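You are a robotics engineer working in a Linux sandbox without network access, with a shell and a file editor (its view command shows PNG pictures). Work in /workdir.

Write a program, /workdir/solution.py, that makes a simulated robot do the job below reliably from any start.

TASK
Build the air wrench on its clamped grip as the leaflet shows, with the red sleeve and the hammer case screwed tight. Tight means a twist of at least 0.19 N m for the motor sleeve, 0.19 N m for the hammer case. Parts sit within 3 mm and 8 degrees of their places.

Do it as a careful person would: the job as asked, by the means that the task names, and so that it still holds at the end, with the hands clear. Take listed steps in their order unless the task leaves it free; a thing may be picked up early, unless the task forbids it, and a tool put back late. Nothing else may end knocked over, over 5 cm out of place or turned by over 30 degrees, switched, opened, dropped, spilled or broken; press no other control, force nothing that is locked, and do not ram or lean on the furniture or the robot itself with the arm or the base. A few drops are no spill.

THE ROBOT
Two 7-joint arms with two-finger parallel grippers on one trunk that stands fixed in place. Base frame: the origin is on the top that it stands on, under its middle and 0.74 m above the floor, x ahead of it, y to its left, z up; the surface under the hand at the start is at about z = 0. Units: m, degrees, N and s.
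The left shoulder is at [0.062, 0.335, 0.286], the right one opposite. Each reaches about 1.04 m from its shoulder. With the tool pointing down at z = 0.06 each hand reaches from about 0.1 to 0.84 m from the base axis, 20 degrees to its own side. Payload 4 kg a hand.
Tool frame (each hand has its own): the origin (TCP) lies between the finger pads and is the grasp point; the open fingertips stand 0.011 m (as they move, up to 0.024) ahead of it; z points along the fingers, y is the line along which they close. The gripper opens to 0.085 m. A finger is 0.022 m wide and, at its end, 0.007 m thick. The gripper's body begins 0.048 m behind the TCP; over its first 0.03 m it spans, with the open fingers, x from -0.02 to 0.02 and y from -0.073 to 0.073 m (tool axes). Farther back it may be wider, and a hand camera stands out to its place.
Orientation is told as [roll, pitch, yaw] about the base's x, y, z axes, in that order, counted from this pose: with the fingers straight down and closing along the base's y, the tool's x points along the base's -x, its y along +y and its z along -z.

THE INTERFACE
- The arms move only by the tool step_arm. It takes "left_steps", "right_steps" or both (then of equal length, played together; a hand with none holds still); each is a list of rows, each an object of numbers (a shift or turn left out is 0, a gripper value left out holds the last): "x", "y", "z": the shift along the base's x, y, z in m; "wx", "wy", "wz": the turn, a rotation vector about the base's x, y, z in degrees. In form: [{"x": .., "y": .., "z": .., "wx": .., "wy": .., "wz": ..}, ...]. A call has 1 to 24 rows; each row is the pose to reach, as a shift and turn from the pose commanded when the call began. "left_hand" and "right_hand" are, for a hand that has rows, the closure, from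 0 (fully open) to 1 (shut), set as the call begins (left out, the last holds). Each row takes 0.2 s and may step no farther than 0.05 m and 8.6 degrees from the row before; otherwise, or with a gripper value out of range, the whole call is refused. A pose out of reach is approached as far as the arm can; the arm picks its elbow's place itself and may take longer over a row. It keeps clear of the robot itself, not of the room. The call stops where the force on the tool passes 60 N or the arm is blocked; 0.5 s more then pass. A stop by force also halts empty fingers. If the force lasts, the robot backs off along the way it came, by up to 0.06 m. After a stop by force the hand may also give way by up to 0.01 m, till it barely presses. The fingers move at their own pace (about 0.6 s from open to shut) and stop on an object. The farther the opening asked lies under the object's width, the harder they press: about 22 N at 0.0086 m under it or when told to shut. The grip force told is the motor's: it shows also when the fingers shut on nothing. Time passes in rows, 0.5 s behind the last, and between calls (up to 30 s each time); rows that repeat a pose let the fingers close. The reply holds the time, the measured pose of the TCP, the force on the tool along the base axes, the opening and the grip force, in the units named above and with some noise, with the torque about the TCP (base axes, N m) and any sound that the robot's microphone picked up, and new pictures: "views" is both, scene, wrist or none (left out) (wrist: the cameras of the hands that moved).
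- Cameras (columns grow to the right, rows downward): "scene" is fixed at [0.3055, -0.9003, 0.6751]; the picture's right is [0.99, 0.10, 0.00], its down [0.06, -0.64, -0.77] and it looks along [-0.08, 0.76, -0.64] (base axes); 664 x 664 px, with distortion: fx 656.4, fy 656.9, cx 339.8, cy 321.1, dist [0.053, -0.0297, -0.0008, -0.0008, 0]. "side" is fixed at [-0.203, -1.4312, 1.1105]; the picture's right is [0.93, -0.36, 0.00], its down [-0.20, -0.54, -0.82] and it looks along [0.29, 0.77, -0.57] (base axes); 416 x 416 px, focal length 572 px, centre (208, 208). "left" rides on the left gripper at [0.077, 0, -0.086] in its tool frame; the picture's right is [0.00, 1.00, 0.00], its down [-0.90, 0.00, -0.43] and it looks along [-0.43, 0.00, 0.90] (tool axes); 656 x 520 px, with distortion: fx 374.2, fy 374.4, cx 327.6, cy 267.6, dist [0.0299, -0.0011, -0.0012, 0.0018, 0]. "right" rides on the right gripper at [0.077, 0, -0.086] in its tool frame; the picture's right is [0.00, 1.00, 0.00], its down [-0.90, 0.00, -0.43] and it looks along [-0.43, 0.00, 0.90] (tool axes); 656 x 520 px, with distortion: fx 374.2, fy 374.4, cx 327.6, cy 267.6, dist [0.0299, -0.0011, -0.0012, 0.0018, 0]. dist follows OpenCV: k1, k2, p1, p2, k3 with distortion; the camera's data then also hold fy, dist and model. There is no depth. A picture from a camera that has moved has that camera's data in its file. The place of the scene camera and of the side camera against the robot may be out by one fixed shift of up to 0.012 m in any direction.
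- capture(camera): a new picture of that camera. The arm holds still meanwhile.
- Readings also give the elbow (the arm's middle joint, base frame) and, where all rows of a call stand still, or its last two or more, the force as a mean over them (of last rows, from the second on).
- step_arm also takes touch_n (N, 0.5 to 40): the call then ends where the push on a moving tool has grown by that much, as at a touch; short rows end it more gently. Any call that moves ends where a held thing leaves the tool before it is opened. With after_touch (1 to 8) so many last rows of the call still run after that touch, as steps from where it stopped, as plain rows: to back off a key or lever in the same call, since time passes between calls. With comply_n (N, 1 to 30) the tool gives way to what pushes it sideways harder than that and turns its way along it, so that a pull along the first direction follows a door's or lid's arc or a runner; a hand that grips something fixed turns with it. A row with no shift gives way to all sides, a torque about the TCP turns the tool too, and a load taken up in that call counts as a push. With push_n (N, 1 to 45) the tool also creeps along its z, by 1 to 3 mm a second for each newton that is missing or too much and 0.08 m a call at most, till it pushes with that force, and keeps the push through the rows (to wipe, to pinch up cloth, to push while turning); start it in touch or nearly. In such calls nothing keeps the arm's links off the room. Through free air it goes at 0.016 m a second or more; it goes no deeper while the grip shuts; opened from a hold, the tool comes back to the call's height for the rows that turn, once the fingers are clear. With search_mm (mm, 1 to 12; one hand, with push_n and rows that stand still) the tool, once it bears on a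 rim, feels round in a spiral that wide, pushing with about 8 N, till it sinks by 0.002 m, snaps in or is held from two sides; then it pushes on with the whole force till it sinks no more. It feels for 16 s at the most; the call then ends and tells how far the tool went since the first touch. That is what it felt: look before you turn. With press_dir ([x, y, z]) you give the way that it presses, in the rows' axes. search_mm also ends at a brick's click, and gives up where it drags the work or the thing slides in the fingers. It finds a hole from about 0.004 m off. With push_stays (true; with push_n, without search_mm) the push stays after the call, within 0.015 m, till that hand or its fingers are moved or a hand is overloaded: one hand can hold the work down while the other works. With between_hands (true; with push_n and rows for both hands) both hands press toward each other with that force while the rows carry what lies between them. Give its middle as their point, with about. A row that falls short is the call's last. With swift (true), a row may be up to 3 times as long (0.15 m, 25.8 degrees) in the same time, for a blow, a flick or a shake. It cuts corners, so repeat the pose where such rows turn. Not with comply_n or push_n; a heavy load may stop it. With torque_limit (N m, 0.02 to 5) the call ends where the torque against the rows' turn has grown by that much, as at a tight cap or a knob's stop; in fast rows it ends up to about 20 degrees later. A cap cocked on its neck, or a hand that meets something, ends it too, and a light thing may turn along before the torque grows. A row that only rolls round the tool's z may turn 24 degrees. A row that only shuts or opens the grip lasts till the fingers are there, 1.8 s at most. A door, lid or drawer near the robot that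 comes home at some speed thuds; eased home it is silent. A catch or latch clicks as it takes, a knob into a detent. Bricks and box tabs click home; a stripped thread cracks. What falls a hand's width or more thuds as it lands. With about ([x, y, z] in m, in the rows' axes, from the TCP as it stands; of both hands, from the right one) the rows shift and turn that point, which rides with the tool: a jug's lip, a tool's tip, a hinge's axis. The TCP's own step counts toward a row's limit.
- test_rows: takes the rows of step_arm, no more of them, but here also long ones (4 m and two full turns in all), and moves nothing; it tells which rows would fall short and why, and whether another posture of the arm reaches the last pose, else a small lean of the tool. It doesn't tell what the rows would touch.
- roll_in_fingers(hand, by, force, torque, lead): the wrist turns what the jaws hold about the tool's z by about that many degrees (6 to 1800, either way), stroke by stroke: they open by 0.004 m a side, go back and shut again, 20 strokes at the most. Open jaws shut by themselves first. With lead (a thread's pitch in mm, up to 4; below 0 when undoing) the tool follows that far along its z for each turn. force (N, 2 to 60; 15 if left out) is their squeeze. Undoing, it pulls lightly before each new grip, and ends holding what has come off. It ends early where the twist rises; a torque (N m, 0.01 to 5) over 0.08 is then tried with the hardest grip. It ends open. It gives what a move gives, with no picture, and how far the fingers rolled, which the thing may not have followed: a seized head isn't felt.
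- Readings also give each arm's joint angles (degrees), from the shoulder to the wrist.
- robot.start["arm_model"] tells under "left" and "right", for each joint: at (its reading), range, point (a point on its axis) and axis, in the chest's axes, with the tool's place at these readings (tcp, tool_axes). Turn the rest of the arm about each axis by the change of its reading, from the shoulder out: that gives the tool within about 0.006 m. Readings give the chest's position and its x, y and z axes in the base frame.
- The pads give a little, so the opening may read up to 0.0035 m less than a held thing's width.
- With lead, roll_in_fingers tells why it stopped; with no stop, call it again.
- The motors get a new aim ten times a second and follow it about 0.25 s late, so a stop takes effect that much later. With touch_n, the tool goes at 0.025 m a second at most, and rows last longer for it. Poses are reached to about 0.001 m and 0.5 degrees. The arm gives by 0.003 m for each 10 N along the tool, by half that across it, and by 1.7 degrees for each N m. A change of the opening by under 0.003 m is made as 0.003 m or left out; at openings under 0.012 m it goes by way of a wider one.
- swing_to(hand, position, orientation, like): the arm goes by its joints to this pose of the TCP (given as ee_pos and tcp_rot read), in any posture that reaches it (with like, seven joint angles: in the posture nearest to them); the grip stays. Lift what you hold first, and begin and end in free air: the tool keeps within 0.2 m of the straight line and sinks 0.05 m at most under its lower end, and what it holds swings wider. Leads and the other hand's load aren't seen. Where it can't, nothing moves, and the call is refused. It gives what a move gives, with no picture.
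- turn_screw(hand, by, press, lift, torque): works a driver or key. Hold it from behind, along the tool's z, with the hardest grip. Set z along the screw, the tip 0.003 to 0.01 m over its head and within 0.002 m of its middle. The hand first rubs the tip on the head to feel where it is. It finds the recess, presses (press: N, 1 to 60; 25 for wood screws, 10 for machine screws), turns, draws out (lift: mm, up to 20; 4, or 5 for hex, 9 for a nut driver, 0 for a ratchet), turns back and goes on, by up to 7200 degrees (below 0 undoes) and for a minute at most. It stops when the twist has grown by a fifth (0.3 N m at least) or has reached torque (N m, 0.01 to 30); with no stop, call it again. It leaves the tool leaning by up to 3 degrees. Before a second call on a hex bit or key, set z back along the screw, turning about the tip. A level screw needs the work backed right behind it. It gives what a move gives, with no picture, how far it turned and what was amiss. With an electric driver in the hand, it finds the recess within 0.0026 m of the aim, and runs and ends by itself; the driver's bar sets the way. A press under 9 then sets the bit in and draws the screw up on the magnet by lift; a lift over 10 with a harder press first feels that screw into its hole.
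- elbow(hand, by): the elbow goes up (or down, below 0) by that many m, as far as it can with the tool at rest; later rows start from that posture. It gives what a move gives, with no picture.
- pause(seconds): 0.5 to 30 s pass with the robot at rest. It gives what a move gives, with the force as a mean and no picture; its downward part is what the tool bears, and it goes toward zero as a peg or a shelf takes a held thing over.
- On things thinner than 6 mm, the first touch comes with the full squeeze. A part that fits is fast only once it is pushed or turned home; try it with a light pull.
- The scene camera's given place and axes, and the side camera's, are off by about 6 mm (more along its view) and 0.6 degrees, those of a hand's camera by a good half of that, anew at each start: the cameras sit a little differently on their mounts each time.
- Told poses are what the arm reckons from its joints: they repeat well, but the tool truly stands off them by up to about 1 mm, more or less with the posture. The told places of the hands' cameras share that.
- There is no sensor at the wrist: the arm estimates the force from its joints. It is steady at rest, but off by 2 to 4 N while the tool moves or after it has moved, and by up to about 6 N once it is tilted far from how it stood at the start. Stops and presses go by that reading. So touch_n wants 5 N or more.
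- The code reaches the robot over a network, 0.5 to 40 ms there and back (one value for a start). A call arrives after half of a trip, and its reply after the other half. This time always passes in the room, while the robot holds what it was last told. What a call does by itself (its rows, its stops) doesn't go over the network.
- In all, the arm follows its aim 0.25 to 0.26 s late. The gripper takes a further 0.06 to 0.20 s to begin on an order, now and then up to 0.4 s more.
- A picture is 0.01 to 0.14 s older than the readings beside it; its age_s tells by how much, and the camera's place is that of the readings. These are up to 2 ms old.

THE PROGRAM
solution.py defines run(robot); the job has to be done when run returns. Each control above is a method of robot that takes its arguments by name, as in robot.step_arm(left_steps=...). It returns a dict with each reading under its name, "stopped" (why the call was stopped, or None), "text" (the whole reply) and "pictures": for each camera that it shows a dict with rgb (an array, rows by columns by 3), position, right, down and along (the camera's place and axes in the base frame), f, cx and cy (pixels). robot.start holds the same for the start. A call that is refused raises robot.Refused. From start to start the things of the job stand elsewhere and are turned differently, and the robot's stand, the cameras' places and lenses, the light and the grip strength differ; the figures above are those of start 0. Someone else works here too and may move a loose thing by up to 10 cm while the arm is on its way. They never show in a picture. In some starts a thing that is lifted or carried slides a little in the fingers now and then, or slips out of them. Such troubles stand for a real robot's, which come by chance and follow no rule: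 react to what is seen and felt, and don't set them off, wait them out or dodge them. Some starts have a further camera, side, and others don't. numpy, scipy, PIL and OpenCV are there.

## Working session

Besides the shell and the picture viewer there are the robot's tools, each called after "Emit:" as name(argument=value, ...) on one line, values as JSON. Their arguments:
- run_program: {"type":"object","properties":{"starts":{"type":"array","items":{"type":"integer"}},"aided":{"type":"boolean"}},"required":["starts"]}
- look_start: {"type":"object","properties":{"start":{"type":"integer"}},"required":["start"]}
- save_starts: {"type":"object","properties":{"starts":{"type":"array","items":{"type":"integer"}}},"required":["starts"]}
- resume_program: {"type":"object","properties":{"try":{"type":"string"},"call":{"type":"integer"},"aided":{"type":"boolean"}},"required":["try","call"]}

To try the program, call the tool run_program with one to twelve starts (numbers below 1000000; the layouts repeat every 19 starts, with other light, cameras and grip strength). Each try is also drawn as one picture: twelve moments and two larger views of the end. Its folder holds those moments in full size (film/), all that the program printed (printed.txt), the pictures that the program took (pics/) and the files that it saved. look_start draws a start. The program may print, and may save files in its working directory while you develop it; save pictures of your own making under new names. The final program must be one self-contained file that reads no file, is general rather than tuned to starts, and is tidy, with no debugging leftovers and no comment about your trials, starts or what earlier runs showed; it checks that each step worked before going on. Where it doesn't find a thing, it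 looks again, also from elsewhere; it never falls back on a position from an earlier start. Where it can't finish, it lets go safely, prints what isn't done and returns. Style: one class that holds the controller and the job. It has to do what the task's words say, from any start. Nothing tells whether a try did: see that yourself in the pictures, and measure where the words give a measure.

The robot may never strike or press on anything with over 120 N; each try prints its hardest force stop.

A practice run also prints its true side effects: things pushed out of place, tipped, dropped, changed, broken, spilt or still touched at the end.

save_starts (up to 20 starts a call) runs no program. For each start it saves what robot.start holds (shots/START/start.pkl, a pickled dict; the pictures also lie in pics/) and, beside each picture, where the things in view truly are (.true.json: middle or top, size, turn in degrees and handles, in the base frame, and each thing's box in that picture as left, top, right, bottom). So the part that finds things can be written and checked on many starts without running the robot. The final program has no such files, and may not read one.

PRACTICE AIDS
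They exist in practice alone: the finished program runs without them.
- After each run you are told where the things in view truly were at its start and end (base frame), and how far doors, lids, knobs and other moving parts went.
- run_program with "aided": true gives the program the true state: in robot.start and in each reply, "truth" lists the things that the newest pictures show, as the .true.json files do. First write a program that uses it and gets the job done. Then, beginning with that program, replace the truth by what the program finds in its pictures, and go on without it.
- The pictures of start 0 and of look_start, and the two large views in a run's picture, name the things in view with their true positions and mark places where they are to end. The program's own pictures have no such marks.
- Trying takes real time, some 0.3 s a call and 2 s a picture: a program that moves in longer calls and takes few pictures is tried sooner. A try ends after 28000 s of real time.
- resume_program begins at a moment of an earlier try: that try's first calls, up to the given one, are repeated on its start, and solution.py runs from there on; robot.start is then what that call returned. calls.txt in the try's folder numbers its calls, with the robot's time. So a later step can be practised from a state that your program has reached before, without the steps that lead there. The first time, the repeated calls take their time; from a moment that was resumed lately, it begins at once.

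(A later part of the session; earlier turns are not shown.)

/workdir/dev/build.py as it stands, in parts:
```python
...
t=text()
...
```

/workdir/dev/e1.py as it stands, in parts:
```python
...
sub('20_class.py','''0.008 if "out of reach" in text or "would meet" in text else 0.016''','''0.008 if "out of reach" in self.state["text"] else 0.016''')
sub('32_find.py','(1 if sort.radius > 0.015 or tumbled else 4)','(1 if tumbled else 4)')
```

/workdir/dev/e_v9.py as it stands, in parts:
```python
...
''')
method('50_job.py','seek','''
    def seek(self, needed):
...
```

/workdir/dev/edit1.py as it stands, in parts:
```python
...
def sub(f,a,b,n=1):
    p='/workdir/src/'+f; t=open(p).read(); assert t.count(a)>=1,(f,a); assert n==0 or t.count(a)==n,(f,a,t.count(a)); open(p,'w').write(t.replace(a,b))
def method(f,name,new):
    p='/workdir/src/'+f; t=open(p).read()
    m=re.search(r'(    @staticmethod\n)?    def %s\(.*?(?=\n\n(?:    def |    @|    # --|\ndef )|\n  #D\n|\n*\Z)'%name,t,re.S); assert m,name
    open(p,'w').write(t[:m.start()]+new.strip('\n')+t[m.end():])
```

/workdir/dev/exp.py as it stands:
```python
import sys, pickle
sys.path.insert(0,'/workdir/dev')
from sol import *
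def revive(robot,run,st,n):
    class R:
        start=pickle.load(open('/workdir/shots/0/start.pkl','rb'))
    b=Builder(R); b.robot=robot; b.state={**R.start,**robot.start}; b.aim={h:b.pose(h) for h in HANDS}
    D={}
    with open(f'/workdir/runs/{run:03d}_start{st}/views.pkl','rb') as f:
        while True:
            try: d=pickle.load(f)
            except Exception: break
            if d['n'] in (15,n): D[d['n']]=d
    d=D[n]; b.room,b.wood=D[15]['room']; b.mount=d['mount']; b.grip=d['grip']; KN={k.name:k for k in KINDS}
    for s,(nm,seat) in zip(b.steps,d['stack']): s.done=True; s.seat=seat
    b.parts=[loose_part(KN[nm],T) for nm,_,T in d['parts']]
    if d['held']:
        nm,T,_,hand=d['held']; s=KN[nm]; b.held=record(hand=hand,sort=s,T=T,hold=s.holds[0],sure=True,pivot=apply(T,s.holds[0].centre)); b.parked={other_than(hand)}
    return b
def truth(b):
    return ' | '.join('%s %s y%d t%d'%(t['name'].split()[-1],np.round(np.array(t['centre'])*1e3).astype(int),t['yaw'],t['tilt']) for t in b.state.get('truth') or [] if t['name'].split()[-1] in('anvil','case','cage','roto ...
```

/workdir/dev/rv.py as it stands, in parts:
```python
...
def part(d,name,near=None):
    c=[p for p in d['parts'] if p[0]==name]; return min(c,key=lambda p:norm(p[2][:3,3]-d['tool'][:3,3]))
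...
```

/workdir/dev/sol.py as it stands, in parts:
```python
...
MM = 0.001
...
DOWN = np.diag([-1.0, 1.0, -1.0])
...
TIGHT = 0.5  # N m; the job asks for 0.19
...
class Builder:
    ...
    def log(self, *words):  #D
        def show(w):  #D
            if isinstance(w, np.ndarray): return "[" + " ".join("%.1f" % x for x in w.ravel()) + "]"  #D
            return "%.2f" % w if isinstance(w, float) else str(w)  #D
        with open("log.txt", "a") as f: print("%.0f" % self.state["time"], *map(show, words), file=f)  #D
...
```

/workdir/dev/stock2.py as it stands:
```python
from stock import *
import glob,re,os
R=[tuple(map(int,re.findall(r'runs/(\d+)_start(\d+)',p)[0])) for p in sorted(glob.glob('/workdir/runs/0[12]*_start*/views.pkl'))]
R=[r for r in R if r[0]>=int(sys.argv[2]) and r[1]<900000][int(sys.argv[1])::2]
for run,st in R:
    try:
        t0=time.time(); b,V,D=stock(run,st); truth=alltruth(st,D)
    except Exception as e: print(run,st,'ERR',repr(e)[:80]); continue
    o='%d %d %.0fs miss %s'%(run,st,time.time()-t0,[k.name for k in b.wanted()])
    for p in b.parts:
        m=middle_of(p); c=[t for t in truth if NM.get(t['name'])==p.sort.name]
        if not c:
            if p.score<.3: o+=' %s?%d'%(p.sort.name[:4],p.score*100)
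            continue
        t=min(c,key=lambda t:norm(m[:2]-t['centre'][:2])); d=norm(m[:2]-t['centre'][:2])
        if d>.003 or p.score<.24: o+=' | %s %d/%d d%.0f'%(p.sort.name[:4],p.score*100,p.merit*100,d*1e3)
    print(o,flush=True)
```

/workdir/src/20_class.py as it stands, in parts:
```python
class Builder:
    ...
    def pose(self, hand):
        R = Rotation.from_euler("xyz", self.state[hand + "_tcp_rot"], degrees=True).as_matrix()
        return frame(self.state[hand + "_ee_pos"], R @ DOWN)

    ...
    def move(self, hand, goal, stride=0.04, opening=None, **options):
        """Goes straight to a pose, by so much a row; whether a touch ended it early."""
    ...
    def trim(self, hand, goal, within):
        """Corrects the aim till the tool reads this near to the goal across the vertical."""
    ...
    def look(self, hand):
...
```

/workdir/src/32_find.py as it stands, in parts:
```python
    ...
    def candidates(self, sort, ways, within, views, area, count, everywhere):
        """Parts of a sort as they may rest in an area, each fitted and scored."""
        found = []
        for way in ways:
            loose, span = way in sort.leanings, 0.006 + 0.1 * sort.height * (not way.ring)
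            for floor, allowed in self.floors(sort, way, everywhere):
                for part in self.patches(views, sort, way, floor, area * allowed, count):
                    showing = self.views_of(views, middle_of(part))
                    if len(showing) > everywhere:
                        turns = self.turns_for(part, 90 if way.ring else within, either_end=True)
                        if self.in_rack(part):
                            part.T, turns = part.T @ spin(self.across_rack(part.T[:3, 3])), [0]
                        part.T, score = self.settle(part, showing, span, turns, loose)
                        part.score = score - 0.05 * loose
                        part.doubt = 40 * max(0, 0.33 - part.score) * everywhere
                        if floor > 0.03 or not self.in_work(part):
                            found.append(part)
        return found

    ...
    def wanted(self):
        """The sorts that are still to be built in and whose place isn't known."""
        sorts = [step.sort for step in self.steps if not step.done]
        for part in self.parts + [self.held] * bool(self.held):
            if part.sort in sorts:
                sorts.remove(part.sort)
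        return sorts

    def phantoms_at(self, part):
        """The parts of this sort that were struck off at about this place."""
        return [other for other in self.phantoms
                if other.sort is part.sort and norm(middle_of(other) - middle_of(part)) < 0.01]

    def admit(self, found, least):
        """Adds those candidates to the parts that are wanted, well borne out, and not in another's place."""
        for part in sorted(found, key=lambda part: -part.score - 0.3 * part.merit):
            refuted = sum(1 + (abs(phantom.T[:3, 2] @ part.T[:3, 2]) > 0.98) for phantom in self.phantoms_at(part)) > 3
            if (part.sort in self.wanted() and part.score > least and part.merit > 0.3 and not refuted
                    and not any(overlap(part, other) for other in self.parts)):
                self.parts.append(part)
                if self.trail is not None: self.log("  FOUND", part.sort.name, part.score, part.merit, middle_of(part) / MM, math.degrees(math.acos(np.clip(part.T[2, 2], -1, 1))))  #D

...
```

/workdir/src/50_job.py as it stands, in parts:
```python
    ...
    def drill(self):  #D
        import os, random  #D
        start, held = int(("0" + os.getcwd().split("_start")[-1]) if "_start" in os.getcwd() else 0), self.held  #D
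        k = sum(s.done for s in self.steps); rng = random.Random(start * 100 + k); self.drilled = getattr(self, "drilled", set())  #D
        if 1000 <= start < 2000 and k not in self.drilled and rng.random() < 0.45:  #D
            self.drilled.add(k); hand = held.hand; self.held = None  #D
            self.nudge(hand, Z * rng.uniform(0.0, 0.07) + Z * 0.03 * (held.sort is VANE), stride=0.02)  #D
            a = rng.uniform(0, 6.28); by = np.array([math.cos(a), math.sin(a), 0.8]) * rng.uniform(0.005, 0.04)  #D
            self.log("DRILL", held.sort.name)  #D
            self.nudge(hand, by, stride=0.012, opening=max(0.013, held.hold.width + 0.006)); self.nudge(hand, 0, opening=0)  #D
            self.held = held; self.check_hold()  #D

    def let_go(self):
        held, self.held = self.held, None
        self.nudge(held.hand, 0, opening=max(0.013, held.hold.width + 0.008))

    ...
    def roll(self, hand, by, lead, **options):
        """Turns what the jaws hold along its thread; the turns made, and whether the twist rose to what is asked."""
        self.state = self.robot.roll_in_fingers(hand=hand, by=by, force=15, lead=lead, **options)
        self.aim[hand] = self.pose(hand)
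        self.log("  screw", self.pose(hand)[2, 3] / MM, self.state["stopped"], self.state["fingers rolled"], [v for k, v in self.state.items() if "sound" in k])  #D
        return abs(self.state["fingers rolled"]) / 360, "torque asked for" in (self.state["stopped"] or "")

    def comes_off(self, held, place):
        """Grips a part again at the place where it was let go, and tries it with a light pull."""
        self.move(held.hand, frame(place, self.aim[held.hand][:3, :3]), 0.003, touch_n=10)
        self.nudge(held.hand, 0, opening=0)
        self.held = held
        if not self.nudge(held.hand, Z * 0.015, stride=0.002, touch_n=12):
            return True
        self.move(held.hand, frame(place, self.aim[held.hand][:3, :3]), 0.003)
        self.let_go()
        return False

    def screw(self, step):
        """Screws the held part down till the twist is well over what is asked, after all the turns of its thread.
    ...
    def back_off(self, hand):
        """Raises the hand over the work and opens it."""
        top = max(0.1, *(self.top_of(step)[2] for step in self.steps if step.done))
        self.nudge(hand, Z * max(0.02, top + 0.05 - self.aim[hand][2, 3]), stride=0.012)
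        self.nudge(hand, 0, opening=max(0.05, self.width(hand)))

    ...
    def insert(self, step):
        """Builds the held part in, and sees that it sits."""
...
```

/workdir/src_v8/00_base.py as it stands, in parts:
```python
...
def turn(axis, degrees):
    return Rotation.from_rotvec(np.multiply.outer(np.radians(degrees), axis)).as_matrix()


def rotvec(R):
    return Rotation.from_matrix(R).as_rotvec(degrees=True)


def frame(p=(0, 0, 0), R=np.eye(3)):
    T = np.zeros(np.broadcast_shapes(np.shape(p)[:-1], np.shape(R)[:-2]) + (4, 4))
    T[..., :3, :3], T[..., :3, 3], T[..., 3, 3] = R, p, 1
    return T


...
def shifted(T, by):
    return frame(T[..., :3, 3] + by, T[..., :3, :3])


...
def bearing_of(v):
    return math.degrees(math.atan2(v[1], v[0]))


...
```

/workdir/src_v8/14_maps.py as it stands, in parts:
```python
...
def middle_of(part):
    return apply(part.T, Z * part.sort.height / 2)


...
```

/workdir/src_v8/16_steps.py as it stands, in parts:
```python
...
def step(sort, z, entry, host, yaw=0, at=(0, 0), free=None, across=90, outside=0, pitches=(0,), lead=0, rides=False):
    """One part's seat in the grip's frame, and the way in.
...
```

```bash
cd /workdir/dev && cat > e_v9b.py <<'EOF'
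from edit1 import *
method('32_find.py','phantoms_at','''
    def phantoms_at(self, part, within=0.01):
        """The parts of this sort that were struck off at about this place."""
        return [other for other in self.phantoms
                if other.sort is part.sort and norm(middle_of(other) - middle_of(part)) < within]
''')
sub('32_find.py','''        """Adds those candidates to the parts that are wanted, well borne out, and not in another's place."""
''','''        """Adds those candidates to the parts that are wanted, well borne out, and not in another's place.

        Where a sort has been struck off again and again, a better likeness is asked for.
        """
''')
sub('32_find.py','''            if (part.sort in self.wanted() and part.score > least and part.merit > 0.3 and not refuted
''','''            bar = least + 0.025 * max(0, len(self.phantoms_at(part, 0.06)) - 1)
            if (part.sort in self.wanted() and part.score > bar and part.merit > 0.3 and not refuted
''')
sub('32_find.py','''part.score = score - 0.05 * loose
''','''part.score = score - 0.05 * loose - 0.3 * max(0, 0.68 - part.merit) * everywhere
''')
sub('50_job.py','''    def comes_off(self''','''    def wind(self, hand, start, lead):
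        """Like roll, for up to ten short bouts.

        Before each the open hand goes back onto the thread's axis, lest the part rub on what turns inside it.
        """
        total = 0
        for _ in range(10):
            centred = shifted(start, -Z * total * lead * MM)
            self.move(hand, centred, 0.003)
            self.trim(hand, centred, 0.0002)
            turns, tight = self.roll(hand, 96, lead, torque=TIGHT)
            self.spy(hand)  #D
            total += turns
            if tight:
                break
        return total, tight

    def spy(self, hand):  #D
        if self.state.get("truth") is None and "truth" not in self.robot.start: return  #D
        self.look(hand); P, G = self.pose(hand), self.grip[hand]  #D
        self.log("  T", (P[:3, 3] - G[:3, 3]) / MM, rotvec(P[:3, :3] @ DOWN), " | ".join("%s %s y%d t%d" % (t["name"].split()[-1], np.round(np.array(t["centre"]) * 1e3).astype(int), t["yaw"], t["tilt"]) for t in self.state.get("truth") or [] if t["name"].split()[-1] in ("anvil", "case", "cage", "rotor")))  #D
  #D
    def comes_off(self''')
sub('50_job.py','''        self.held = None
        for call in range(5):
            turns, tight = self.roll(hand, 1800, step.lead, torque=TIGHT)
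''','''        start = frame([*self.grip[hand][:2, 3], place[2]], turn(Z, bearing_of(-self.aim[hand][:3, 0])) @ DOWN)
        self.let_go()
        for call in range(5):
            turns, tight = self.wind(hand, shifted(start, -Z * min(total, 3) * step.lead * MM), step.lead)
''')
EOF
python3 e_v9b.py; cd ..; python3 dev/build.py run; sed -n 565,580p runs/021_start4006/calls.txt | cut -c1-220; cat src/40_plan.py
```

```text
565 995.8 s step_arm
566 1001.2 s step_arm
567 1003.9 s step_arm
568 1003.9 s capture
569 1013.6 s step_arm
570 1014.7 s step_arm
571 1014.8 s capture
572 1031.9 s step_arm
573 1033.1 s step_arm
574 1100.7 s roll_in_fingers
575 1125.9 s roll_in_fingers
576 1128.2 s step_arm
577 1129.0 s step_arm
578 1135.6 s swing_to
579 1136.5 s step_arm
580 1136.6 s capture
    # ------------------------------------------------------------- planning

    def stack(self, hand, without=None):
        """The grip and what is built on it, as this hand sees their places."""
        grip = self.grip[hand]
        built = [step for step in self.steps if step.done and step is not without]
        return [(GRIP, grip)] + [(step.sort, grip @ step.seat) for step in built]

    def heights(self, without=None, work=None):
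        """The map of heights, without one part; work stands in for the grip and what is built on it."""
        if work is None:
            work = self.stack("left") if self.grip else []
        bodies = work + [(part.sort, part.T) for part in self.parts if part is not without]
        return np.maximum(self.room, relief(*(apply(T, body.skin) for body, T in bodies)))

    @staticmethod
    def obstacles(heights, floor=0.0):
        """The heights over a floor, with growing margins (mm) around them."""
        heights = heights * (heights > floor + 0.003)
        maps = {margin: grown(heights, margin * MM) for margin in (0, 2, 5, 10, 18)}
        return record(maps=maps, coarse=cv2.dilate(maps[18], np.ones((41, 41), np.uint8)), floor=floor)

    @staticmethod
    def leaning(degrees):
        """The cost of a tool that leans so far."""
        return np.where(degrees < 58, degrees / 15 + (degrees / 55) ** 4, np.inf)

    def crowding(self, tools, fingers, obstacles, sink=0.0):
        """How far each pose leans and how little room it leaves, coming from above; infinite where there is none.

        The floor may stop the fingers short of the pose by as much as sink.
        """
        floor = obstacles.floor - sink - MM
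        lean = np.degrees(np.arccos(np.clip(-tools[:, 2, 2], -1, 1)))
        skew = abs(tools[:, 2, 1])
        cost = np.where(skew < 0.52, self.leaning(lean) - 0.8 * tools[:, 2, 0] + 8 * skew, np.inf)
        for points, penalties in ((fingers, {0: np.inf, 2: 3, 5: 1.5, 10: 0.4}),
                                  (HAND_SKIN, {5: np.inf, 10: 2, 18: 0.7})):
            live = np.flatnonzero(np.isfinite(cost))
            placed = apply(tools[live], points)
            cells = cells_of(placed)
            for margin, penalty in penalties.items():
                under = obstacles.maps[margin][cells]
                least = np.where((under > 0) | (points is HAND_SKIN), under + 0.6 * margin * MM, floor)
                cost[live[(placed[..., 2] < least).any(1)]] += penalty
        return cost

    def strain(self, hand, tools, cost, obstacles, beside=None):
        """Adds how hard the arm reaches each pose, and one above it; infinite where it can't.

        The other hand stands at the pose beside, or else at rest.
        """
        idle = other_than(hand)
        other = self.links(idle, self.postures(idle, (self.rest[idle] if beside is None else beside)[None])[0])[0]
        other = np.vstack([other, self.arm[idle].shoulder + np.outer((-0.08, 0, 0.08), Z)])
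        cost = cost.copy()
        for height in (0.1, 0):
            live = np.isfinite(cost)
            if live.any():
                poses = shifted(tools[live], Z * height)
                joints, spare = self.postures(hand, poses)
                links = np.hstack([self.links(hand, joints), apply(poses, [[0.06, 0, -0.13]])])
                apart = norm(links[:, :, None] - other, axis=3).min((1, 2))
                low = (links[:, :10, 2] - 0.05 < obstacles.coarse[cells_of(links[:, :10])]).any(1)
                effort = (abs(joints[:, 6]) / 600 + np.maximum(0, 25 - spare) / 25
                          + np.maximum(0, 25 - abs(joints[:, 5])) / 12 + np.maximum(0, 0.18 - apart) * 40
                          + np.maximum(0, 0.14 - apart) * 200 * (beside is None))
                cost[live] += np.where((spare < 4) | (apart < 0.12) | low, np.inf, effort)
        return cost

    @staticmethod
    def way_out(tools):
        """The steepest direction in which the jaws come off a part."""
        return unit(Z - tools[..., :3, 1] * tools[..., 2:3, 1])

    def tools_for(self, part, T, grip, chosen, floor):
        """Tool poses for some grasps of a hold, with the fingertips over the floor; and which of them grip well."""
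        tip = fingertip(grip.width)
        tools = T @ frame(grip.centre, grip.R[chosen])
        along = np.clip(grip.grasps[chosen, 2] * MM + np.clip(tools[:, 2, 0] / 0.7, -1, 1) * 0.006, -0.0085, 0.0085)
        tools = tools @ frame(np.c_[along, 0 * along, 0 * along + grip.depth - tip])
        lowest = (tools[:, 2, 3] + tip * tools[:, 2, 2] - 0.011 * abs(tools[:, 2, 0])
                  - (grip.width / 2 + 0.014) * abs(tools[:, 2, 1]))
        out = self.way_out(tools)
        tools = shifted(tools, out * (np.maximum(0, floor + 0.0008 - lowest) / out[:, 2].clip(0.1))[:, None])
        centre = apply(inv(tools), apply(T, grip.centre)[None])[:, 0]
        bite = np.minimum(tip - centre[:, 2], 0.011 - abs(centre[:, 0]))
        body = np.vstack([finger_skin(grip.width + 0.006, grip.width)[::2], HAND_SKIN[HAND_SKIN[:, 2] > -0.065]])
        fouls = inside(part.sort.tubes, apply(inv(T) @ tools, body)).any(1)
        return tools, (bite > -0.0005) & ~fouls

    def picks(self, part, obstacles, holds, penalty):
        """The ways to take a part, the easiest first; penalty tells the extra cost of each pitch."""
        sort, found = part.sort, []
        poses = [part.T] + [end_for_end(sort, part.T)] * (sort.reversible and not part.sure)
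        for T, grip in product(poses, holds):
            extra = penalty(abs(grip.grasps[:, 1])) + abs(grip.grasps[:, 2]) / 6
            chosen = np.flatnonzero(np.isfinite(extra) & (T[2, :3] @ grip.R[..., 2].T < -0.54)
                                    & (abs(T[2, :3] @ grip.R[..., 1].T) < 0.52))
            if not len(chosen):
                continue
            tools, sound = self.tools_for(part, T, grip, chosen, points_of(part)[:, 2].min())
            openings = np.clip(grip.width + np.array([0.013, 0.008, 0.0045]), 0.013, 0.085)
            costs = np.array([self.crowding(tools, finger_skin(opening, grip.width), obstacles) + tightness
                              for opening, tightness in zip(openings, (0, 0.8, 2))])
            overhang = norm((apply(T, grip.centre) - middle_of(part))[:2]) / 0.008
            base = np.where(sound, costs.min(0) + extra[chosen] + overhang, np.inf)
            for hand in HANDS:
                cost = self.strain(hand, tools, base, obstacles) + self.reluctance(hand)
                for failed_hand, R in part.failures:
                    cost += 4 * (failed_hand == hand) * (np.einsum("nij,ij->n", tools[:, :3, :3], R) > 2.8)
                found += [record(hand=hand, T=inv(tools[k]) @ T, offset=inv(part.T) @ tools[k], hold=grip,
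                                 grasp=grip.grasps[chosen[k]], opening=openings[costs[:, k].argmin()],
                                 cost=cost[k], sure=part.sure, target=None) for k in np.flatnonzero(np.isfinite(cost))]
        return sorted(found, key=lambda pick: pick.cost)

    def best_seat(self, held, step, obstacles):
        """Of the turns in which a held part may go in, the easiest: its cost and the turn."""
        turns = spin(np.arange(0, 360, step.sort.period or 10))
        local = shifted(step.seat, Z * (step.free - step.seat[2, 3])) @ turns @ inv(held.T)
        across = np.degrees(np.arccos(np.clip(abs(local[:, 0, 1]), 0, 1)))
        fits = (across < step.across + 3) & (norm(local[:, :2, 3], axis=1) >= step.outside)
        tools = self.grip[held.hand] @ local
        width = held.hold.width
        cost = self.crowding(tools, finger_skin(width + 0.008, width), obstacles) + across / 30 * (step.across < 90)
        cost = self.strain(held.hand, tools, np.where(fits, cost, np.inf), obstacles)
        return cost.min(), turns[cost.argmin()]

    def direct_pick(self, part, step, scene):
        """The easiest pick from which the part can go straight in, if there is one."""
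        seats, best = {}, record(cost=np.inf)
        for pick in self.picks(part, scene.bench, step.sort.holds[:1],
                               lambda pitch: np.where(np.isin(pitch, step.pitches), 0, np.inf)):
            if pick.cost < best.cost and not (step.lead and pick.grasp[2]):
                key = pick.hand, pick.grasp[0] % (step.sort.period or 10), *pick.grasp[1:]
                if key not in seats:
                    seats[key] = self.best_seat(pick, step, scene.grip)[0]
                pick.cost += seats[key]
                best = min(best, pick, key=lambda option: option.cost)
        return best if np.isfinite(best.cost) else None

    def free_places(self, held, sort, way, obstacles):
        """Poses in which a held part can be set down on the open bench, the easiest first.

        A squat part that is held at a slant may be let go a little over the bench.
        """
        hand, width = held.hand, held.hold.width
        room = cv2.distanceTransform((obstacles.maps[0] == 0).astype(np.uint8), cv2.DIST_L2, 3) * CELL
        spots = np.mgrid[0.12:0.56:0.02, -0.46:0.47:0.02].reshape(2, -1).T
        room = room[cells_of(spots)] - norm(apply(way.T, sort.skin)[:, :2], axis=1).max()
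        reach, to_work = (norm(spots - point[:2], axis=1) for point in (self.arm[hand].shoulder, self.grip[hand][:, 3]))
        merit = (30 * np.minimum(room, 0.07) - 6 * np.maximum(abs(reach - 0.42), 0.08) - 3 * abs(to_work - 0.17)
                 - 10 * np.maximum(0, 0.24 - spots[:, 0]))
        merit[(room < 0.012) | (to_work < 0.11)] = -np.inf
        rolled = way.T @ spin(np.arange(0, 360, 360 if way.ring else 5 if sort.rolls else 90))
        skews = abs((rolled @ inv(held.T))[:, 2, 1])
        rolled = rolled[skews < skews.min() + 0.02]
        rolled = shifted(rolled, -np.outer(apply(rolled, sort.skin)[..., 2].min(1), Z))
        poses, merits = [], []
        while len(merits) < 8 and np.isfinite(merit.max()):
            spot = spots[merit.argmax()]
            poses.append(np.vstack([frame([*spot, self.bench]) @ spin(yaw) @ rolled for yaw in range(0, 360, 20)]))
            merits.append(np.full(len(poses[-1]), merit.max()))
            merit[norm(spots - spot, axis=1) < 0.07] = -np.inf
        if not poses:
            return []
        poses = np.vstack(poses)
        tools = poses @ inv(held.T)
        sink = 0.009 * (bool(way.ring) and sort.height < 1.5 * sort.radius)
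        cost = self.crowding(tools, finger_skin(min(0.085, width + 0.008), width), obstacles, sink)
        cost = self.strain(hand, tools, cost - np.concatenate(merits), obstacles)
        return [loose_part(sort, poses[k], laid_out=True, sure=held.sure)
                for k in np.argsort(cost) if np.isfinite(cost[k])]

    @staticmethod
    def stations(sort):
        """The ways in which a part is set down, from the nearest to its seat to the farthest."""
        return [min(ways, key=lambda way: way.tilt) for tilt in (0, 90, 180)
                for ways in [[way for way in sort.ways if abs(way.tilt - tilt) < 30]] if ways]

    def transfer(self, part, way, scene, sequel):
        """A pick that takes a part to rest in this way on the open bench, where its sequel is easiest."""
        tried = set()
        for pick in self.picks(part, scene.bench, part.sort.holds, lambda pitch: self.leaning(abs(pitch - way.tilt))):
            key = pick.hand, pick.hold.identity, pick.grasp[1]
            if len(tried) < 8 and key not in tried:
                tried.add(key)
                least = np.inf
                for rank, target in enumerate(self.free_places(pick, part.sort, way, scene.open)[:40:5]):
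                    following = sequel(target) if least > 3 + 0.3 * rank else None
                    if following and following.cost + 0.3 * rank < least:
                        least, pick.target = following.cost + 0.3 * rank, target
                if pick.target:
                    return pick
        return None

    def plan(self, part, step, scene, stops):
        """A pick after which the part goes in with so many stops on the bench; its target is the first stop."""
        if not stops:
            return self.direct_pick(part, step, scene)
        later = record(bench=scene.open, open=scene.open, grip=scene.grip)
        return self.transfer(part, self.stations(part.sort)[stops - 1], scene,
                             lambda target: self.plan(target, step, later, stops - 1))

    def scene_for(self, part):
        heights = self.heights(part)
        return record(bench=self.obstacles(heights, points_of(part)[:, 2].min()),
                      open=self.obstacles(heights, self.bench),
                      grip=self.obstacles(self.heights(part, self.stack("left")[:1]) * self.off_axis()))

    def off_axis(self):
        """The map's cells that the work doesn't cover."""
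        return 1 - around(self.grip["left"][:3, 3], 0.033)

    def best_plan(self, part, step):
        """The plan with the fewest stops, unless one more stop is much easier."""
        scene, best = self.scene_for(part), None
        easy = (0, 7 if step.pitches == (0,) else 12, 15, 18)
        for stops in range(len(self.stations(part.sort)) + 1):
            if best and (best.cost < easy[stops] or part.laid_out and len(part.failures) < 2):
                break
            pick = self.plan(part, step, scene, stops)
            if pick:
                pick.cost += 3 * stops
                best = pick if not best or pick.cost < best.cost else best
        return best

    def clearing(self, part):
        """A pick that takes a part out of the way, if there is one."""
        scene = self.scene_for(part)
        picks = (self.transfer(part, way, scene, lambda _: record(cost=0)) for way in self.stations(part.sort))
        return next(filter(None, picks), None)

    def raking(self, part):
        """The easiest stroke by which the shut fingertips draw a low part out into the open, if there is one."""
        points, scene, fingers = points_of(part)[::5], self.scene_for(part), finger_skin(0, 0)
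        leans = np.vstack([turn(Y, (0, -6, 6, -20, 20)), turn(X, (-12, 12, -28, 28))])
        spots = apply(part.T, np.outer((0.5, 0.2, 0.8), Z * part.sort.height))
        tools = np.vstack([frame(spot, turn(Z, yaw) @ leans @ DOWN) @ frame(edge - Z * fingertip(0))
                           for spot in spots for yaw in range(0, 360, 15)
                           for edge in (X * 0.01, -X * 0.01, Y * 0.006, -Y * 0.006)])
        start = self.crowding(tools, fingers, scene.bench) + np.repeat((0, 1, 1), len(tools) // 3)
        strokes = []
        for hand in HANDS:
            reach = self.strain(hand, tools, start, scene.bench)
            best = np.argsort(reach)[:30]
            for way in turn(Z, np.arange(0, 360, 20)) @ (X * 0.05):
                path = np.outer(np.linspace(0.1, 1, 7), way)
                cost = (reach[best] + 60 * (scene.bench.maps[0][cells_of(points + path[:, None])] > 0).mean()
                        + 8 * (scene.open.maps[18][cells_of(points + way)] > 0).mean()
                        + np.mean([self.crowding(shifted(tools[best], by), fingers, scene.bench) for by in path], 0))
                strokes.append(record(hand=hand, tool=tools[best[cost.argmin()]], way=way, cost=cost.min()))
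        return min((stroke for stroke in strokes if stroke.cost < 40), key=lambda stroke: stroke.cost, default=None)
```

```bash
cd /workdir && cat > solution.py <<'EOF'
import sys
sys.path.insert(0,'/workdir/dev')
from exp import *
def run(robot):
    b=revive(robot,21,4006,108); hand=b.held.hand; G=b.grip[hand]; step=b.steps[-1]
    b.log('held',b.held.T[:3,3]/MM,rotvec(b.held.T[:3,:3]@DOWN))
    b.spy(hand)
    b.screw(step); step.done=True; b.back_off(hand); b.spy(hand)
    print(open('log.txt').read()[-6000:])
EOF
```

```text
(no output)
```

Emit:
resume_program(try="021_start4006", call=573, aided=true)

```text
start 4006: the program ran to its end; ended at 1176 s after 69 calls; force stops 0; side effects: none; picture: runs/023_start4006/film.png
truly, at the start (base frame, m): sealed bearing middle [0.475, 0.048, 0.005], turned -113.0 degrees; sealed bearing middle [0.222, -0.139, 0.005], turned -91.0 degrees; bronze end plate middle [0.449, -0.035, 0.006], turned 31.0 degrees; vane rotor middle [0.264, -0.416, 0.041], turned -169.0 degrees; motor cylinder middle [0.178, 0.2, 0.02], turned 27.0 degrees; vane middle [0.39, 0.216, 0.023], turned 9.0 degrees; vane middle [0.396, 0.181, 0.023], turned 9.0 degrees; vane middle [0.401, 0.147, 0.023], turned 9.0 degrees; vane middle [0.407, 0.112, 0.023], turned 9.0 degrees; vane middle [0.412, 0.077, 0.023], turned 9.0 degrees; vane middle [0.418, 0.043, 0.023], turned 9.0 degrees; alloy end plate middle [0.309, 0.25, 0.006], turned -137.0 degrees; hammer cage middle [0.305, -0.215, 0.022], turned -62.0 degrees; cam bush middle [0.232, -0.07, 0.006], turned 118.0 degrees; hammer pin middle [0.465, -0.49, 0.015], turned -106.0 degrees; hammer pin middle [0.348, -0.282, 0.015], turned -158.0 degrees
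truly, at the end (base frame, m): sealed bearing middle [0.303, -0.125, 0.043], turned 147.0 degrees; sealed bearing middle [0.303, -0.125, 0.105], turned -122.0 degrees; bronze end plate middle [0.303, -0.125, 0.048], turned 99.0 degrees; vane rotor middle [0.303, -0.125, 0.082], turned -140.0 degrees; motor cylinder middle [0.303, -0.125, 0.074], turned 99.0 degrees; vane middle [0.294, -0.114, 0.074], turned -53.0 degrees; vane middle [0.289, -0.127, 0.074], turned -172.0 degrees; vane middle [0.298, -0.137, 0.074], turned -111.0 degrees; vane middle [0.312, -0.136, 0.074], turned -50.0 degrees; vane middle [0.308, -0.113, 0.074], turned 71.0 degrees; vane middle [0.317, -0.123, 0.074], turned 9.0 degrees; alloy end plate middle [0.302, -0.125, 0.1], turned 98.0 degrees; hammer cage middle [0.303, -0.125, 0.132], turned -81.0 degrees; cam spring middle [0.303, -0.124, 0.145], turned 80.0 degrees; drive anvil middle [0.303, -0.125, 0.169], turned 101.0 degrees; motor sleeve middle [0.302, -0.125, 0.075], turned -10.0 degrees
trim [0.1 0.4] [0.1 -0.1 0.3]
1059     trim [0.0 -0.9] [0.1 -0.1 0.3]
1068   screw 171.30 None 96.00 []
1068     look 5
1068   T [-0.0 0.2 170.1] [0.1 -0.1 123.7] rotor [ 303 -125   82] y-140 t0 | cage [ 303 -125  132] y-81 t0
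1071     trim [-0.1 0.3] [0.4 0.2 0.1]
1072     trim [0.0 0.2] [0.3 0.1 0.3]
1079   screw 171.00 None 96.00 []
1079     look 6
1079   T [-0.0 0.2 169.8] [-0.1 0.3 123.2] rotor [ 303 -125   82] y-140 t0 | cage [ 303 -125  132] y-81 t0
1082     trim [-0.4 0.2] [-0.2 -0.2 -0.3]
1083     trim [-0.3 0.2] [-0.3 -0.1 -0.1]
1084     trim [0.7 0.1] [-0.3 -0.1 -0.1]
1092   screw 170.50 None 96.00 []
1092     look 7
1092   T [0.2 -0.3 169.3] [0.1 0.1 124.0] rotor [ 303 -125   82] y-140 t0 | cage [ 303 -125  132] y-81 t0
1095     trim [0.3 0.2] [0.4 -0.5 0.3]
1096     trim [0.1 -1.0] [0.4 -0.5 0.4]
1097     trim [0.0 -0.0] [0.3 -0.4 0.5]
1104   screw 170.40 None 96.00 []
1104     look 8
1104   T [-0.0 0.0 169.2] [-0.1 0.1 123.5] rotor [ 303 -125   82] y-140 t0 | cage [ 303 -125  132] y-81 t0
1108     trim [0.0 0.3] [0.1 -0.2 0.0]
1108     trim [0.1 0.3] [0.1 -0.2 0.2]
1109     trim [0.0 0.3] [0.1 -0.2 0.2]
1117   screw 169.20 None 96.00 []
1117     look 9
1117   T [0.3 -0.5 168.0] [-0.0 0.2 123.4] rotor [ 303 -125   82] y-140 t0 | cage [ 303 -125  132] y-81 t0
1120     trim [-0.3 -0.5] [0.0 0.3 -0.2]
1121     trim [-0.2 -0.6] [0.0 0.3 -0.1]
1122     trim [0.1 0.5] [0.0 0.3 0.0]
1130   screw 169.50 None 96.00 []
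1130     look 10
1130   T [-0.2 0.9 168.3] [0.0 0.3 123.8] rotor [ 303 -125   82] y-140 t0 | cage [ 303 -125  132] y-81 t0
1133     trim [0.4 0.6] [0.1 -0.1 -0.1]
1134     trim [0.1 -1.0] [0.1 -0.1 -0.0]
1135     trim [0.2 0.3] [0.1 -0.1 0.1]
1143   screw 169.10 None 96.00 []
1143     look 11
1143   T [0.2 -0.5 167.9] [0.0 -0.2 123.4] rotor [ 303 -125   82] y-140 t0 | cage [ 303 -125  132] y-81 t0
1146     trim [-0.1 0.1] [0.1 0.2 -0.2]
1154   screw 168.30 None 96.00 []
1154     look 12
1154   T [0.1 -0.1 167.1] [0.1 0.2 123.6] rotor [ 303 -125   82] y-140 t0 | cage [ 303 -125  132] y-81 t0
1157     trim [-0.1 -0.4] [-0.3 0.0 -0.0]
1158     trim [0.1 0.7] [-0.3 0.0 -0.0]
1158     trim [-0.1 -0.5] [-0.3 0.0 -0.0]
1173   screw 168.20 the twist at the wrist rose to the torque asked for 37.00 []
1173     look 13
1173   T [-1.2 -0.5 167.0] [0.1 0.2 -158.6] rotor [ 303 -125   82] y-140 t0 | cage [ 303 -125  132] y-81 t0
1176     look 14
1176   T [-1.6 -0.5 256.2] [0.1 0.2 -158.6] rotor [ 303 -125   82] y-140 t0 | cage [ 303 -125  132] y-81 t0
```

```bash
cd /workdir/dev && python3 - <<'EOF'
from edit1 import *
sub('50_job.py','self.trim(hand, centred, 0.0002)','self.trim(hand, centred, 0.0004)')
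EOF
cd .. && python3 dev/build.py run && head -40 runs/023_start4006/log.txt && cat dev/seek2.py | head -50; cd dev; (timeout 500 python3 stock2.py 0 16 > /tmp/s0.txt 2>&1 &) ; timeout 500 python3 seek2.py 21 4012 2>&1 | tail -40
```

```text
1019 held [-0.2 -0.0 57.0] [-0.0 -0.0 120.0]
1019     look 1
1019   T [-1.2 -1.3 171.6] [1.3 0.9 -140.4] rotor [ 303 -125   82] y-140 t0 | cage [ 303 -125  132] y-81 t0
1021     trim [-0.2 -0.1] [-0.1 0.1 -0.0]
1021     trim [0.0 0.1] [-0.1 0.1 -0.0]
1029   screw 172.20 None 96.00 []
1029     look 2
1029   T [-0.0 0.4 171.0] [-0.1 0.1 123.5] rotor [ 303 -125   82] y-140 t0 | cage [ 303 -125  132] y-81 t0
1032     trim [0.1 0.9] [0.3 -0.1 -0.3]
1033     trim [0.0 -0.6] [0.3 -0.1 -0.1]
1034     trim [0.0 -0.5] [0.3 -0.1 -0.1]
1042   screw 172.20 None 96.00 []
1042     look 3
1042   T [-0.2 0.4 171.0] [0.1 0.1 123.7] rotor [ 303 -125   82] y-140 t0 | cage [ 303 -125  132] y-81 t0
1045     trim [0.0 0.4] [-0.1 0.2 -0.3]
1046     trim [0.0 0.4] [-0.2 0.2 -0.1]
1046     trim [-0.2 -0.7] [-0.2 0.2 -0.2]
1055   screw 171.20 None 96.00 []
1055     look 4
1055   T [-0.1 0.3 170.0] [-0.2 0.1 123.7] rotor [ 303 -125   82] y-140 t0 | cage [ 303 -125  132] y-81 t0
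1058     trim [-0.1 0.4] [0.1 -0.0 0.1]
1058     trim [0.1 0.4] [0.1 -0.1 0.3]
1059     trim [0.0 -0.9] [0.1 -0.1 0.3]
1068   screw 171.30 None 96.00 []
1068     look 5
1068   T [-0.0 0.2 170.1] [0.1 -0.1 123.7] rotor [ 303 -125   82] y-140 t0 | cage [ 303 -125  132] y-81 t0
1071     trim [-0.1 0.3] [0.4 0.2 0.1]
1072     trim [0.0 0.2] [0.3 0.1 0.3]
1079   screw 171.00 None 96.00 []
1079     look 6
1079   T [-0.0 0.2 169.8] [-0.1 0.3 123.2] rotor [ 303 -125   82] y-140 t0 | cage [ 303 -125  132] y-81 t0
1082     trim [-0.4 0.2] [-0.2 -0.2 -0.3]
1083     trim [-0.3 0.2] [-0.3 -0.1 -0.1]
1084     trim [0.7 0.1] [-0.3 -0.1 -0.1]
1092   screw 170.50 None 96.00 []
1092     look 7
1092   T [0.2 -0.3 169.3] [0.1 0.1 124.0] rotor [ 303 -125   82] y-140 t0 | cage [ 303 -125  132] y-81 t0
1095     trim [0.3 0.2] [0.4 -0.5 0.3]
1096     trim [0.1 -1.0] [0.4 -0.5 0.4]
1097     trim [0.0 -0.0] [0.3 -0.4 0.5]
from seektest import *
def test(run,st,t0=0,t1=1e9):
    b,V,D=stock(run,st); S=[s for s in seeks(run,st) if s[3] and t0<=s[0]<=t1]; D=load(run,st,sum((s[3] for s in S),[])); stocked=list(b.parts)
    for t,names,spot,ns in S:
        d=D[ns[-1]]
        for s,(n,seat) in zip(b.steps,d['stack']+[(None,None)]*20):
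            s.done=n is not None
            if s.done: s.seat=seat
        b.parts=[loose_part(KN[n],T) for n,_,T in d['parts']]; W=[mview(b,D[n]) for n in ns]; t_=time.time(); n0=len(b.parts); b.verify(W,spot); known=list(b.parts); w=[k.name for k in b.wanted()]
        b.find_parts(W,around(spot,.19),True); o=f'{st} t{t} n{ns[0]} {time.time()-t_:.0f}s {w} gone{n0-len(known)}'
        for p in b.parts[len(known):]:
            c=[x for x in d['truth'] or [] if NM.get(x['name'])==p.sort.name]; o+=' | %s %s t%.0f s%.2f m%.2f'%(p.sort.name[:5],np.round(middle_of(p)*1e3).astype(int),math.degrees(math.acos(min(1,abs(p.T[2,2])))),p.score,p.merit)
            if c: x=min(c,key=lambda x:norm(middle_of(p)-x['centre'])); o+=' err %.0f t%d'%(norm(middle_of(p)-x['centre'])*1e3,x['tilt'])
        print(o,flush=True)
if __name__=='__main__':
    for a in sys.argv[2:]: test(int(sys.argv[1]),*map(int,a.split(':')))
4012 t342 n48 21s ['vane'] gone0 | vane [347 332  22] t0 s0.31 m0.53
4012 t726 n82 10s ['pin'] gone0
4012 t752 n85 5s ['pin'] gone0
4012 t800 n88 12s ['pin'] gone0
4012 t832 n91 12s ['pin'] gone0
4012 t980 n100 9s ['pin'] gone0
4012 t995 n103 12s ['pin'] gone0
4012 t1022 n106 12s ['pin'] gone0
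4012 t1064 n109 12s ['pin'] gone0
4012 t1073 n112 13s ['pin'] gone0
4012 t1102 n115 12s ['pin'] gone0
4012 t1154 n119 13s ['pin'] gone0
4012 t1184 n122 5s ['pin'] gone0
4012 t1408 n137 11s ['pin'] gone0
4012 t1455 n141 12s ['pin'] gone0
4012 t1471 n144 11s ['pin'] gone0
4012 t1500 n147 11s ['pin'] gone0
4012 t1632 n156 12s ['pin'] gone0
4012 t1656 n159 13s ['pin'] gone0
4012 t1695 n162 12s ['pin'] gone0
4012 t1704 n165 12s ['pin'] gone0
4012 t1755 n169 15s ['pin'] gone0 | pin [262  16 167] t36 s0.24 m0.62
4012 t1791 n173 18s ['pin'] gone0
4012 t1812 n176 15s ['pin'] gone0
4012 t1880 n183 16s ['pin'] gone0
4012 t1898 n186 15s ['pin'] gone0
4012 t1928 n189 11s ['pin'] gone0
4012 t1957 n192 16s ['pin'] gone0 | pin [386  36  22] t14 s0.23 m0.44
4012 t1999 n195 15s ['pin'] gone0
4012 t2016 n198 15s ['pin'] gone0
4012 t2046 n201 13s ['pin'] gone0 | pin [495 203   3] t90 s0.27 m0.67
4012 t2097 n205 15s ['pin'] gone0 | pin [499 180   3] t90 s0.23 m0.60
4012 t2133 n209 16s ['pin'] gone0
4012 t2154 n212 14s ['pin'] gone0
```

```bash
cd /workdir/dev && sleep 100; cat /tmp/s0.txt | tail -30; cat stock2.py; pgrep -f stock2
```

```text
17 1000 13s miss [] | vane 27/67 d5
17 1002 11s miss []
17 1004 12s miss [] | vane 23/51 d1
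17 1006 11s miss []
17 1010 11s miss []
17 1015 11s miss []
18 1005 11s miss []
18 1016 11s miss []
18 1018 11s miss []
18 1030 11s miss []
18 1033 11s miss [] | vane 23/61 d2 | vane 20/69 d4 | vane 23/47 d0
19 1000 13s miss [] slee?22
19 1017 11s miss []
19 1033 11s miss [] | vane 22/73 d1 | vane 23/48 d1
19 1102 12s miss []
19 1104 11s miss []
19 1106 11s miss []
20 1106 11s miss []
20 1201 11s miss []
20 1203 11s miss []
20 1205 11s miss [] anvi?27
20 1207 11s miss []
20 1209 13s miss ['pin', 'pin'] slee?21 anvi?29
21 4002 14s miss [] slee?22
21 4004 11s miss []
21 4006 11s miss []
21 4008 12s miss [] | vane 22/69 d3
21 4010 11s miss []
21 4012 11s miss []
23 4006 ERR KeyError(15)
from stock import *
import glob,re,os
R=[tuple(map(int,re.findall(r'runs/(\d+)_start(\d+)',p)[0])) for p in sorted(glob.glob('/workdir/runs/0[12]*_start*/views.pkl'))]
R=[r for r in R if r[0]>=int(sys.argv[2]) and r[1]<900000][int(sys.argv[1])::2]
for run,st in R:
    try:
        t0=time.time(); b,V,D=stock(run,st); truth=alltruth(st,D)
    except Exception as e: print(run,st,'ERR',repr(e)[:80]); continue
    o='%d %d %.0fs miss %s'%(run,st,time.time()-t0,[k.name for k in b.wanted()])
    for p in b.parts:
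        m=middle_of(p); c=[t for t in truth if NM.get(t['name'])==p.sort.name]
        if not c:
            if p.score<.3: o+=' %s?%d'%(p.sort.name[:4],p.score*100)
            continue
        t=min(c,key=lambda t:norm(m[:2]-t['centre'][:2])); d=norm(m[:2]-t['centre'][:2])
        if d>.003 or p.score<.24: o+=' | %s %d/%d d%.0f'%(p.sort.name[:4],p.score*100,p.merit*100,d*1e3)
    print(o,flush=True)
```

```bash
cd /workdir/dev && grep -E "stock|SEEK|FOUND|MISHAP" ../runs/020_start1209/log.txt | head -30; timeout 300 python3 seek2.py 20 1209 2>&1 | tail -20
```

```text
34 stock ['pin']
89 stock ['pin', 'pin']
243 MISHAP the cylinder is not in the fingers
246 SEEK ['cylinder', 'pin', 'pin'] [197.7 441.9 0.0]
261   FOUND cylinder 0.45 0.8126814 [215.8 424.7 19.4] 0.00
363 MISHAP the vane is not in the fingers
365 SEEK ['vane', 'pin', 'pin'] [340.3 264.8 0.0]
382   FOUND vane 0.57 0.79159397 [404.5 319.1 0.9] 90.00
382   FOUND pin 0.42 0.94982123 [425.8 196.7 14.0] 0.00
382   FOUND pin 0.30 0.6848392 [247.5 122.8 107.6] 27.10
412 MISHAP the vane was raked
414 SEEK ['vane'] [404.5 319.1 0.0]
432   FOUND vane 0.55 0.76066005 [413.2 365.5 0.9] 90.00
483 MISHAP the vane was raked
485 SEEK ['vane'] [413.2 365.5 0.0]
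502   FOUND vane 0.54 0.7640788 [421.9 412.6 0.9] 90.00
546 MISHAP the vane was raked
549 SEEK ['vane'] [421.9 412.6 0.0]
565   FOUND vane 0.54 0.7552014 [430.1 460.6 0.9] 90.00
584 MISHAP the vane is not in the fingers
586 SEEK ['vane'] [347.6 426.1 0.0]
602   FOUND vane 0.47 0.50842124 [348.5 427.0 35.9] 0.00
648 MISHAP the vane was raked
650 SEEK ['vane'] [430.1 460.6 0.0]
666   FOUND vane 0.52 0.7388307 [461.6 488.4 0.9] 90.00
685 MISHAP the vane is not in the fingers
687 SEEK ['vane'] [350.1 434.2 0.0]
702   FOUND vane 0.56 0.769855 [400.6 453.8 0.9] 90.00
790 MISHAP the vane was raked
793 SEEK ['vane'] [461.6 488.4 0.0]
1209 t246 n32 11s ['cylinder', 'pin', 'pin'] gone0 | cylin [216 425  19] t0 s0.44 m0.81 err 1 t0
1209 t365 n46 21s ['vane', 'pin', 'pin'] gone0 | vane [405 319   1] t90 s0.57 m0.79 err 2 t90 | pin [426 197  14] t0 s0.42 m0.94 err 1 t0 | pin [246 121 108] t25 s0.27 m0.69 err 214 t0
1209 t414 n50 6s ['vane'] gone0 | vane [413 366   1] t90 s0.54 m0.76 err 1 t90
1209 t485 n58 6s ['vane'] gone0 | vane [422 413   1] t90 s0.54 m0.76 err 1 t90
1209 t549 n66 5s ['vane'] gone0 | vane [430 461   1] t90 s0.53 m0.75 err 1 t90
1209 t586 n70 4s ['vane'] gone0 | vane [349 426  22] t0 s0.41 m0.67 err 14 t0
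1209 t650 n78 5s ['vane'] gone0 | vane [462 488   1] t90 s0.52 m0.74 err 1 t90
1209 t687 n82 5s ['vane'] gone0 | vane [401 454   1] t90 s0.56 m0.77 err 1 t90
1209 t793 n92 5s ['vane'] gone0 | vane [425 520   1] t90 s0.53 m0.74 err 1 t90
1209 t845 n96 5s ['vane'] gone0 | vane [381 534   1] t90 s0.52 m0.76 err 1 t90
1209 t1060 n119 4s ['sleeve'] gone0 | sleev [  88 -147   29] t90 s0.62 m0.74
1209 t1267 n127 6s ['cage'] gone0 | cage [254 -44  21] t0 s0.52 m0.83 err 1 t0
1209 t1351 n138 17s ['pin'] gone0
1209 t1366 n141 5s ['pin'] gone0 | pin [439 125  14] t0 s0.34 m0.93 err 1 t0
1209 t1442 n149 4s ['bush'] gone0 | bush [375 228   5] t0 s0.52 m0.94 err 1 t0
1209 t1527 n161 23s ['anvil'] gone0 | anvil [511 -66  12] t84 s0.32 m0.75
1209 t1659 n172 24s ['case'] gone0 | case [ 493 -196   43] t12 s0.29 m0.66
```

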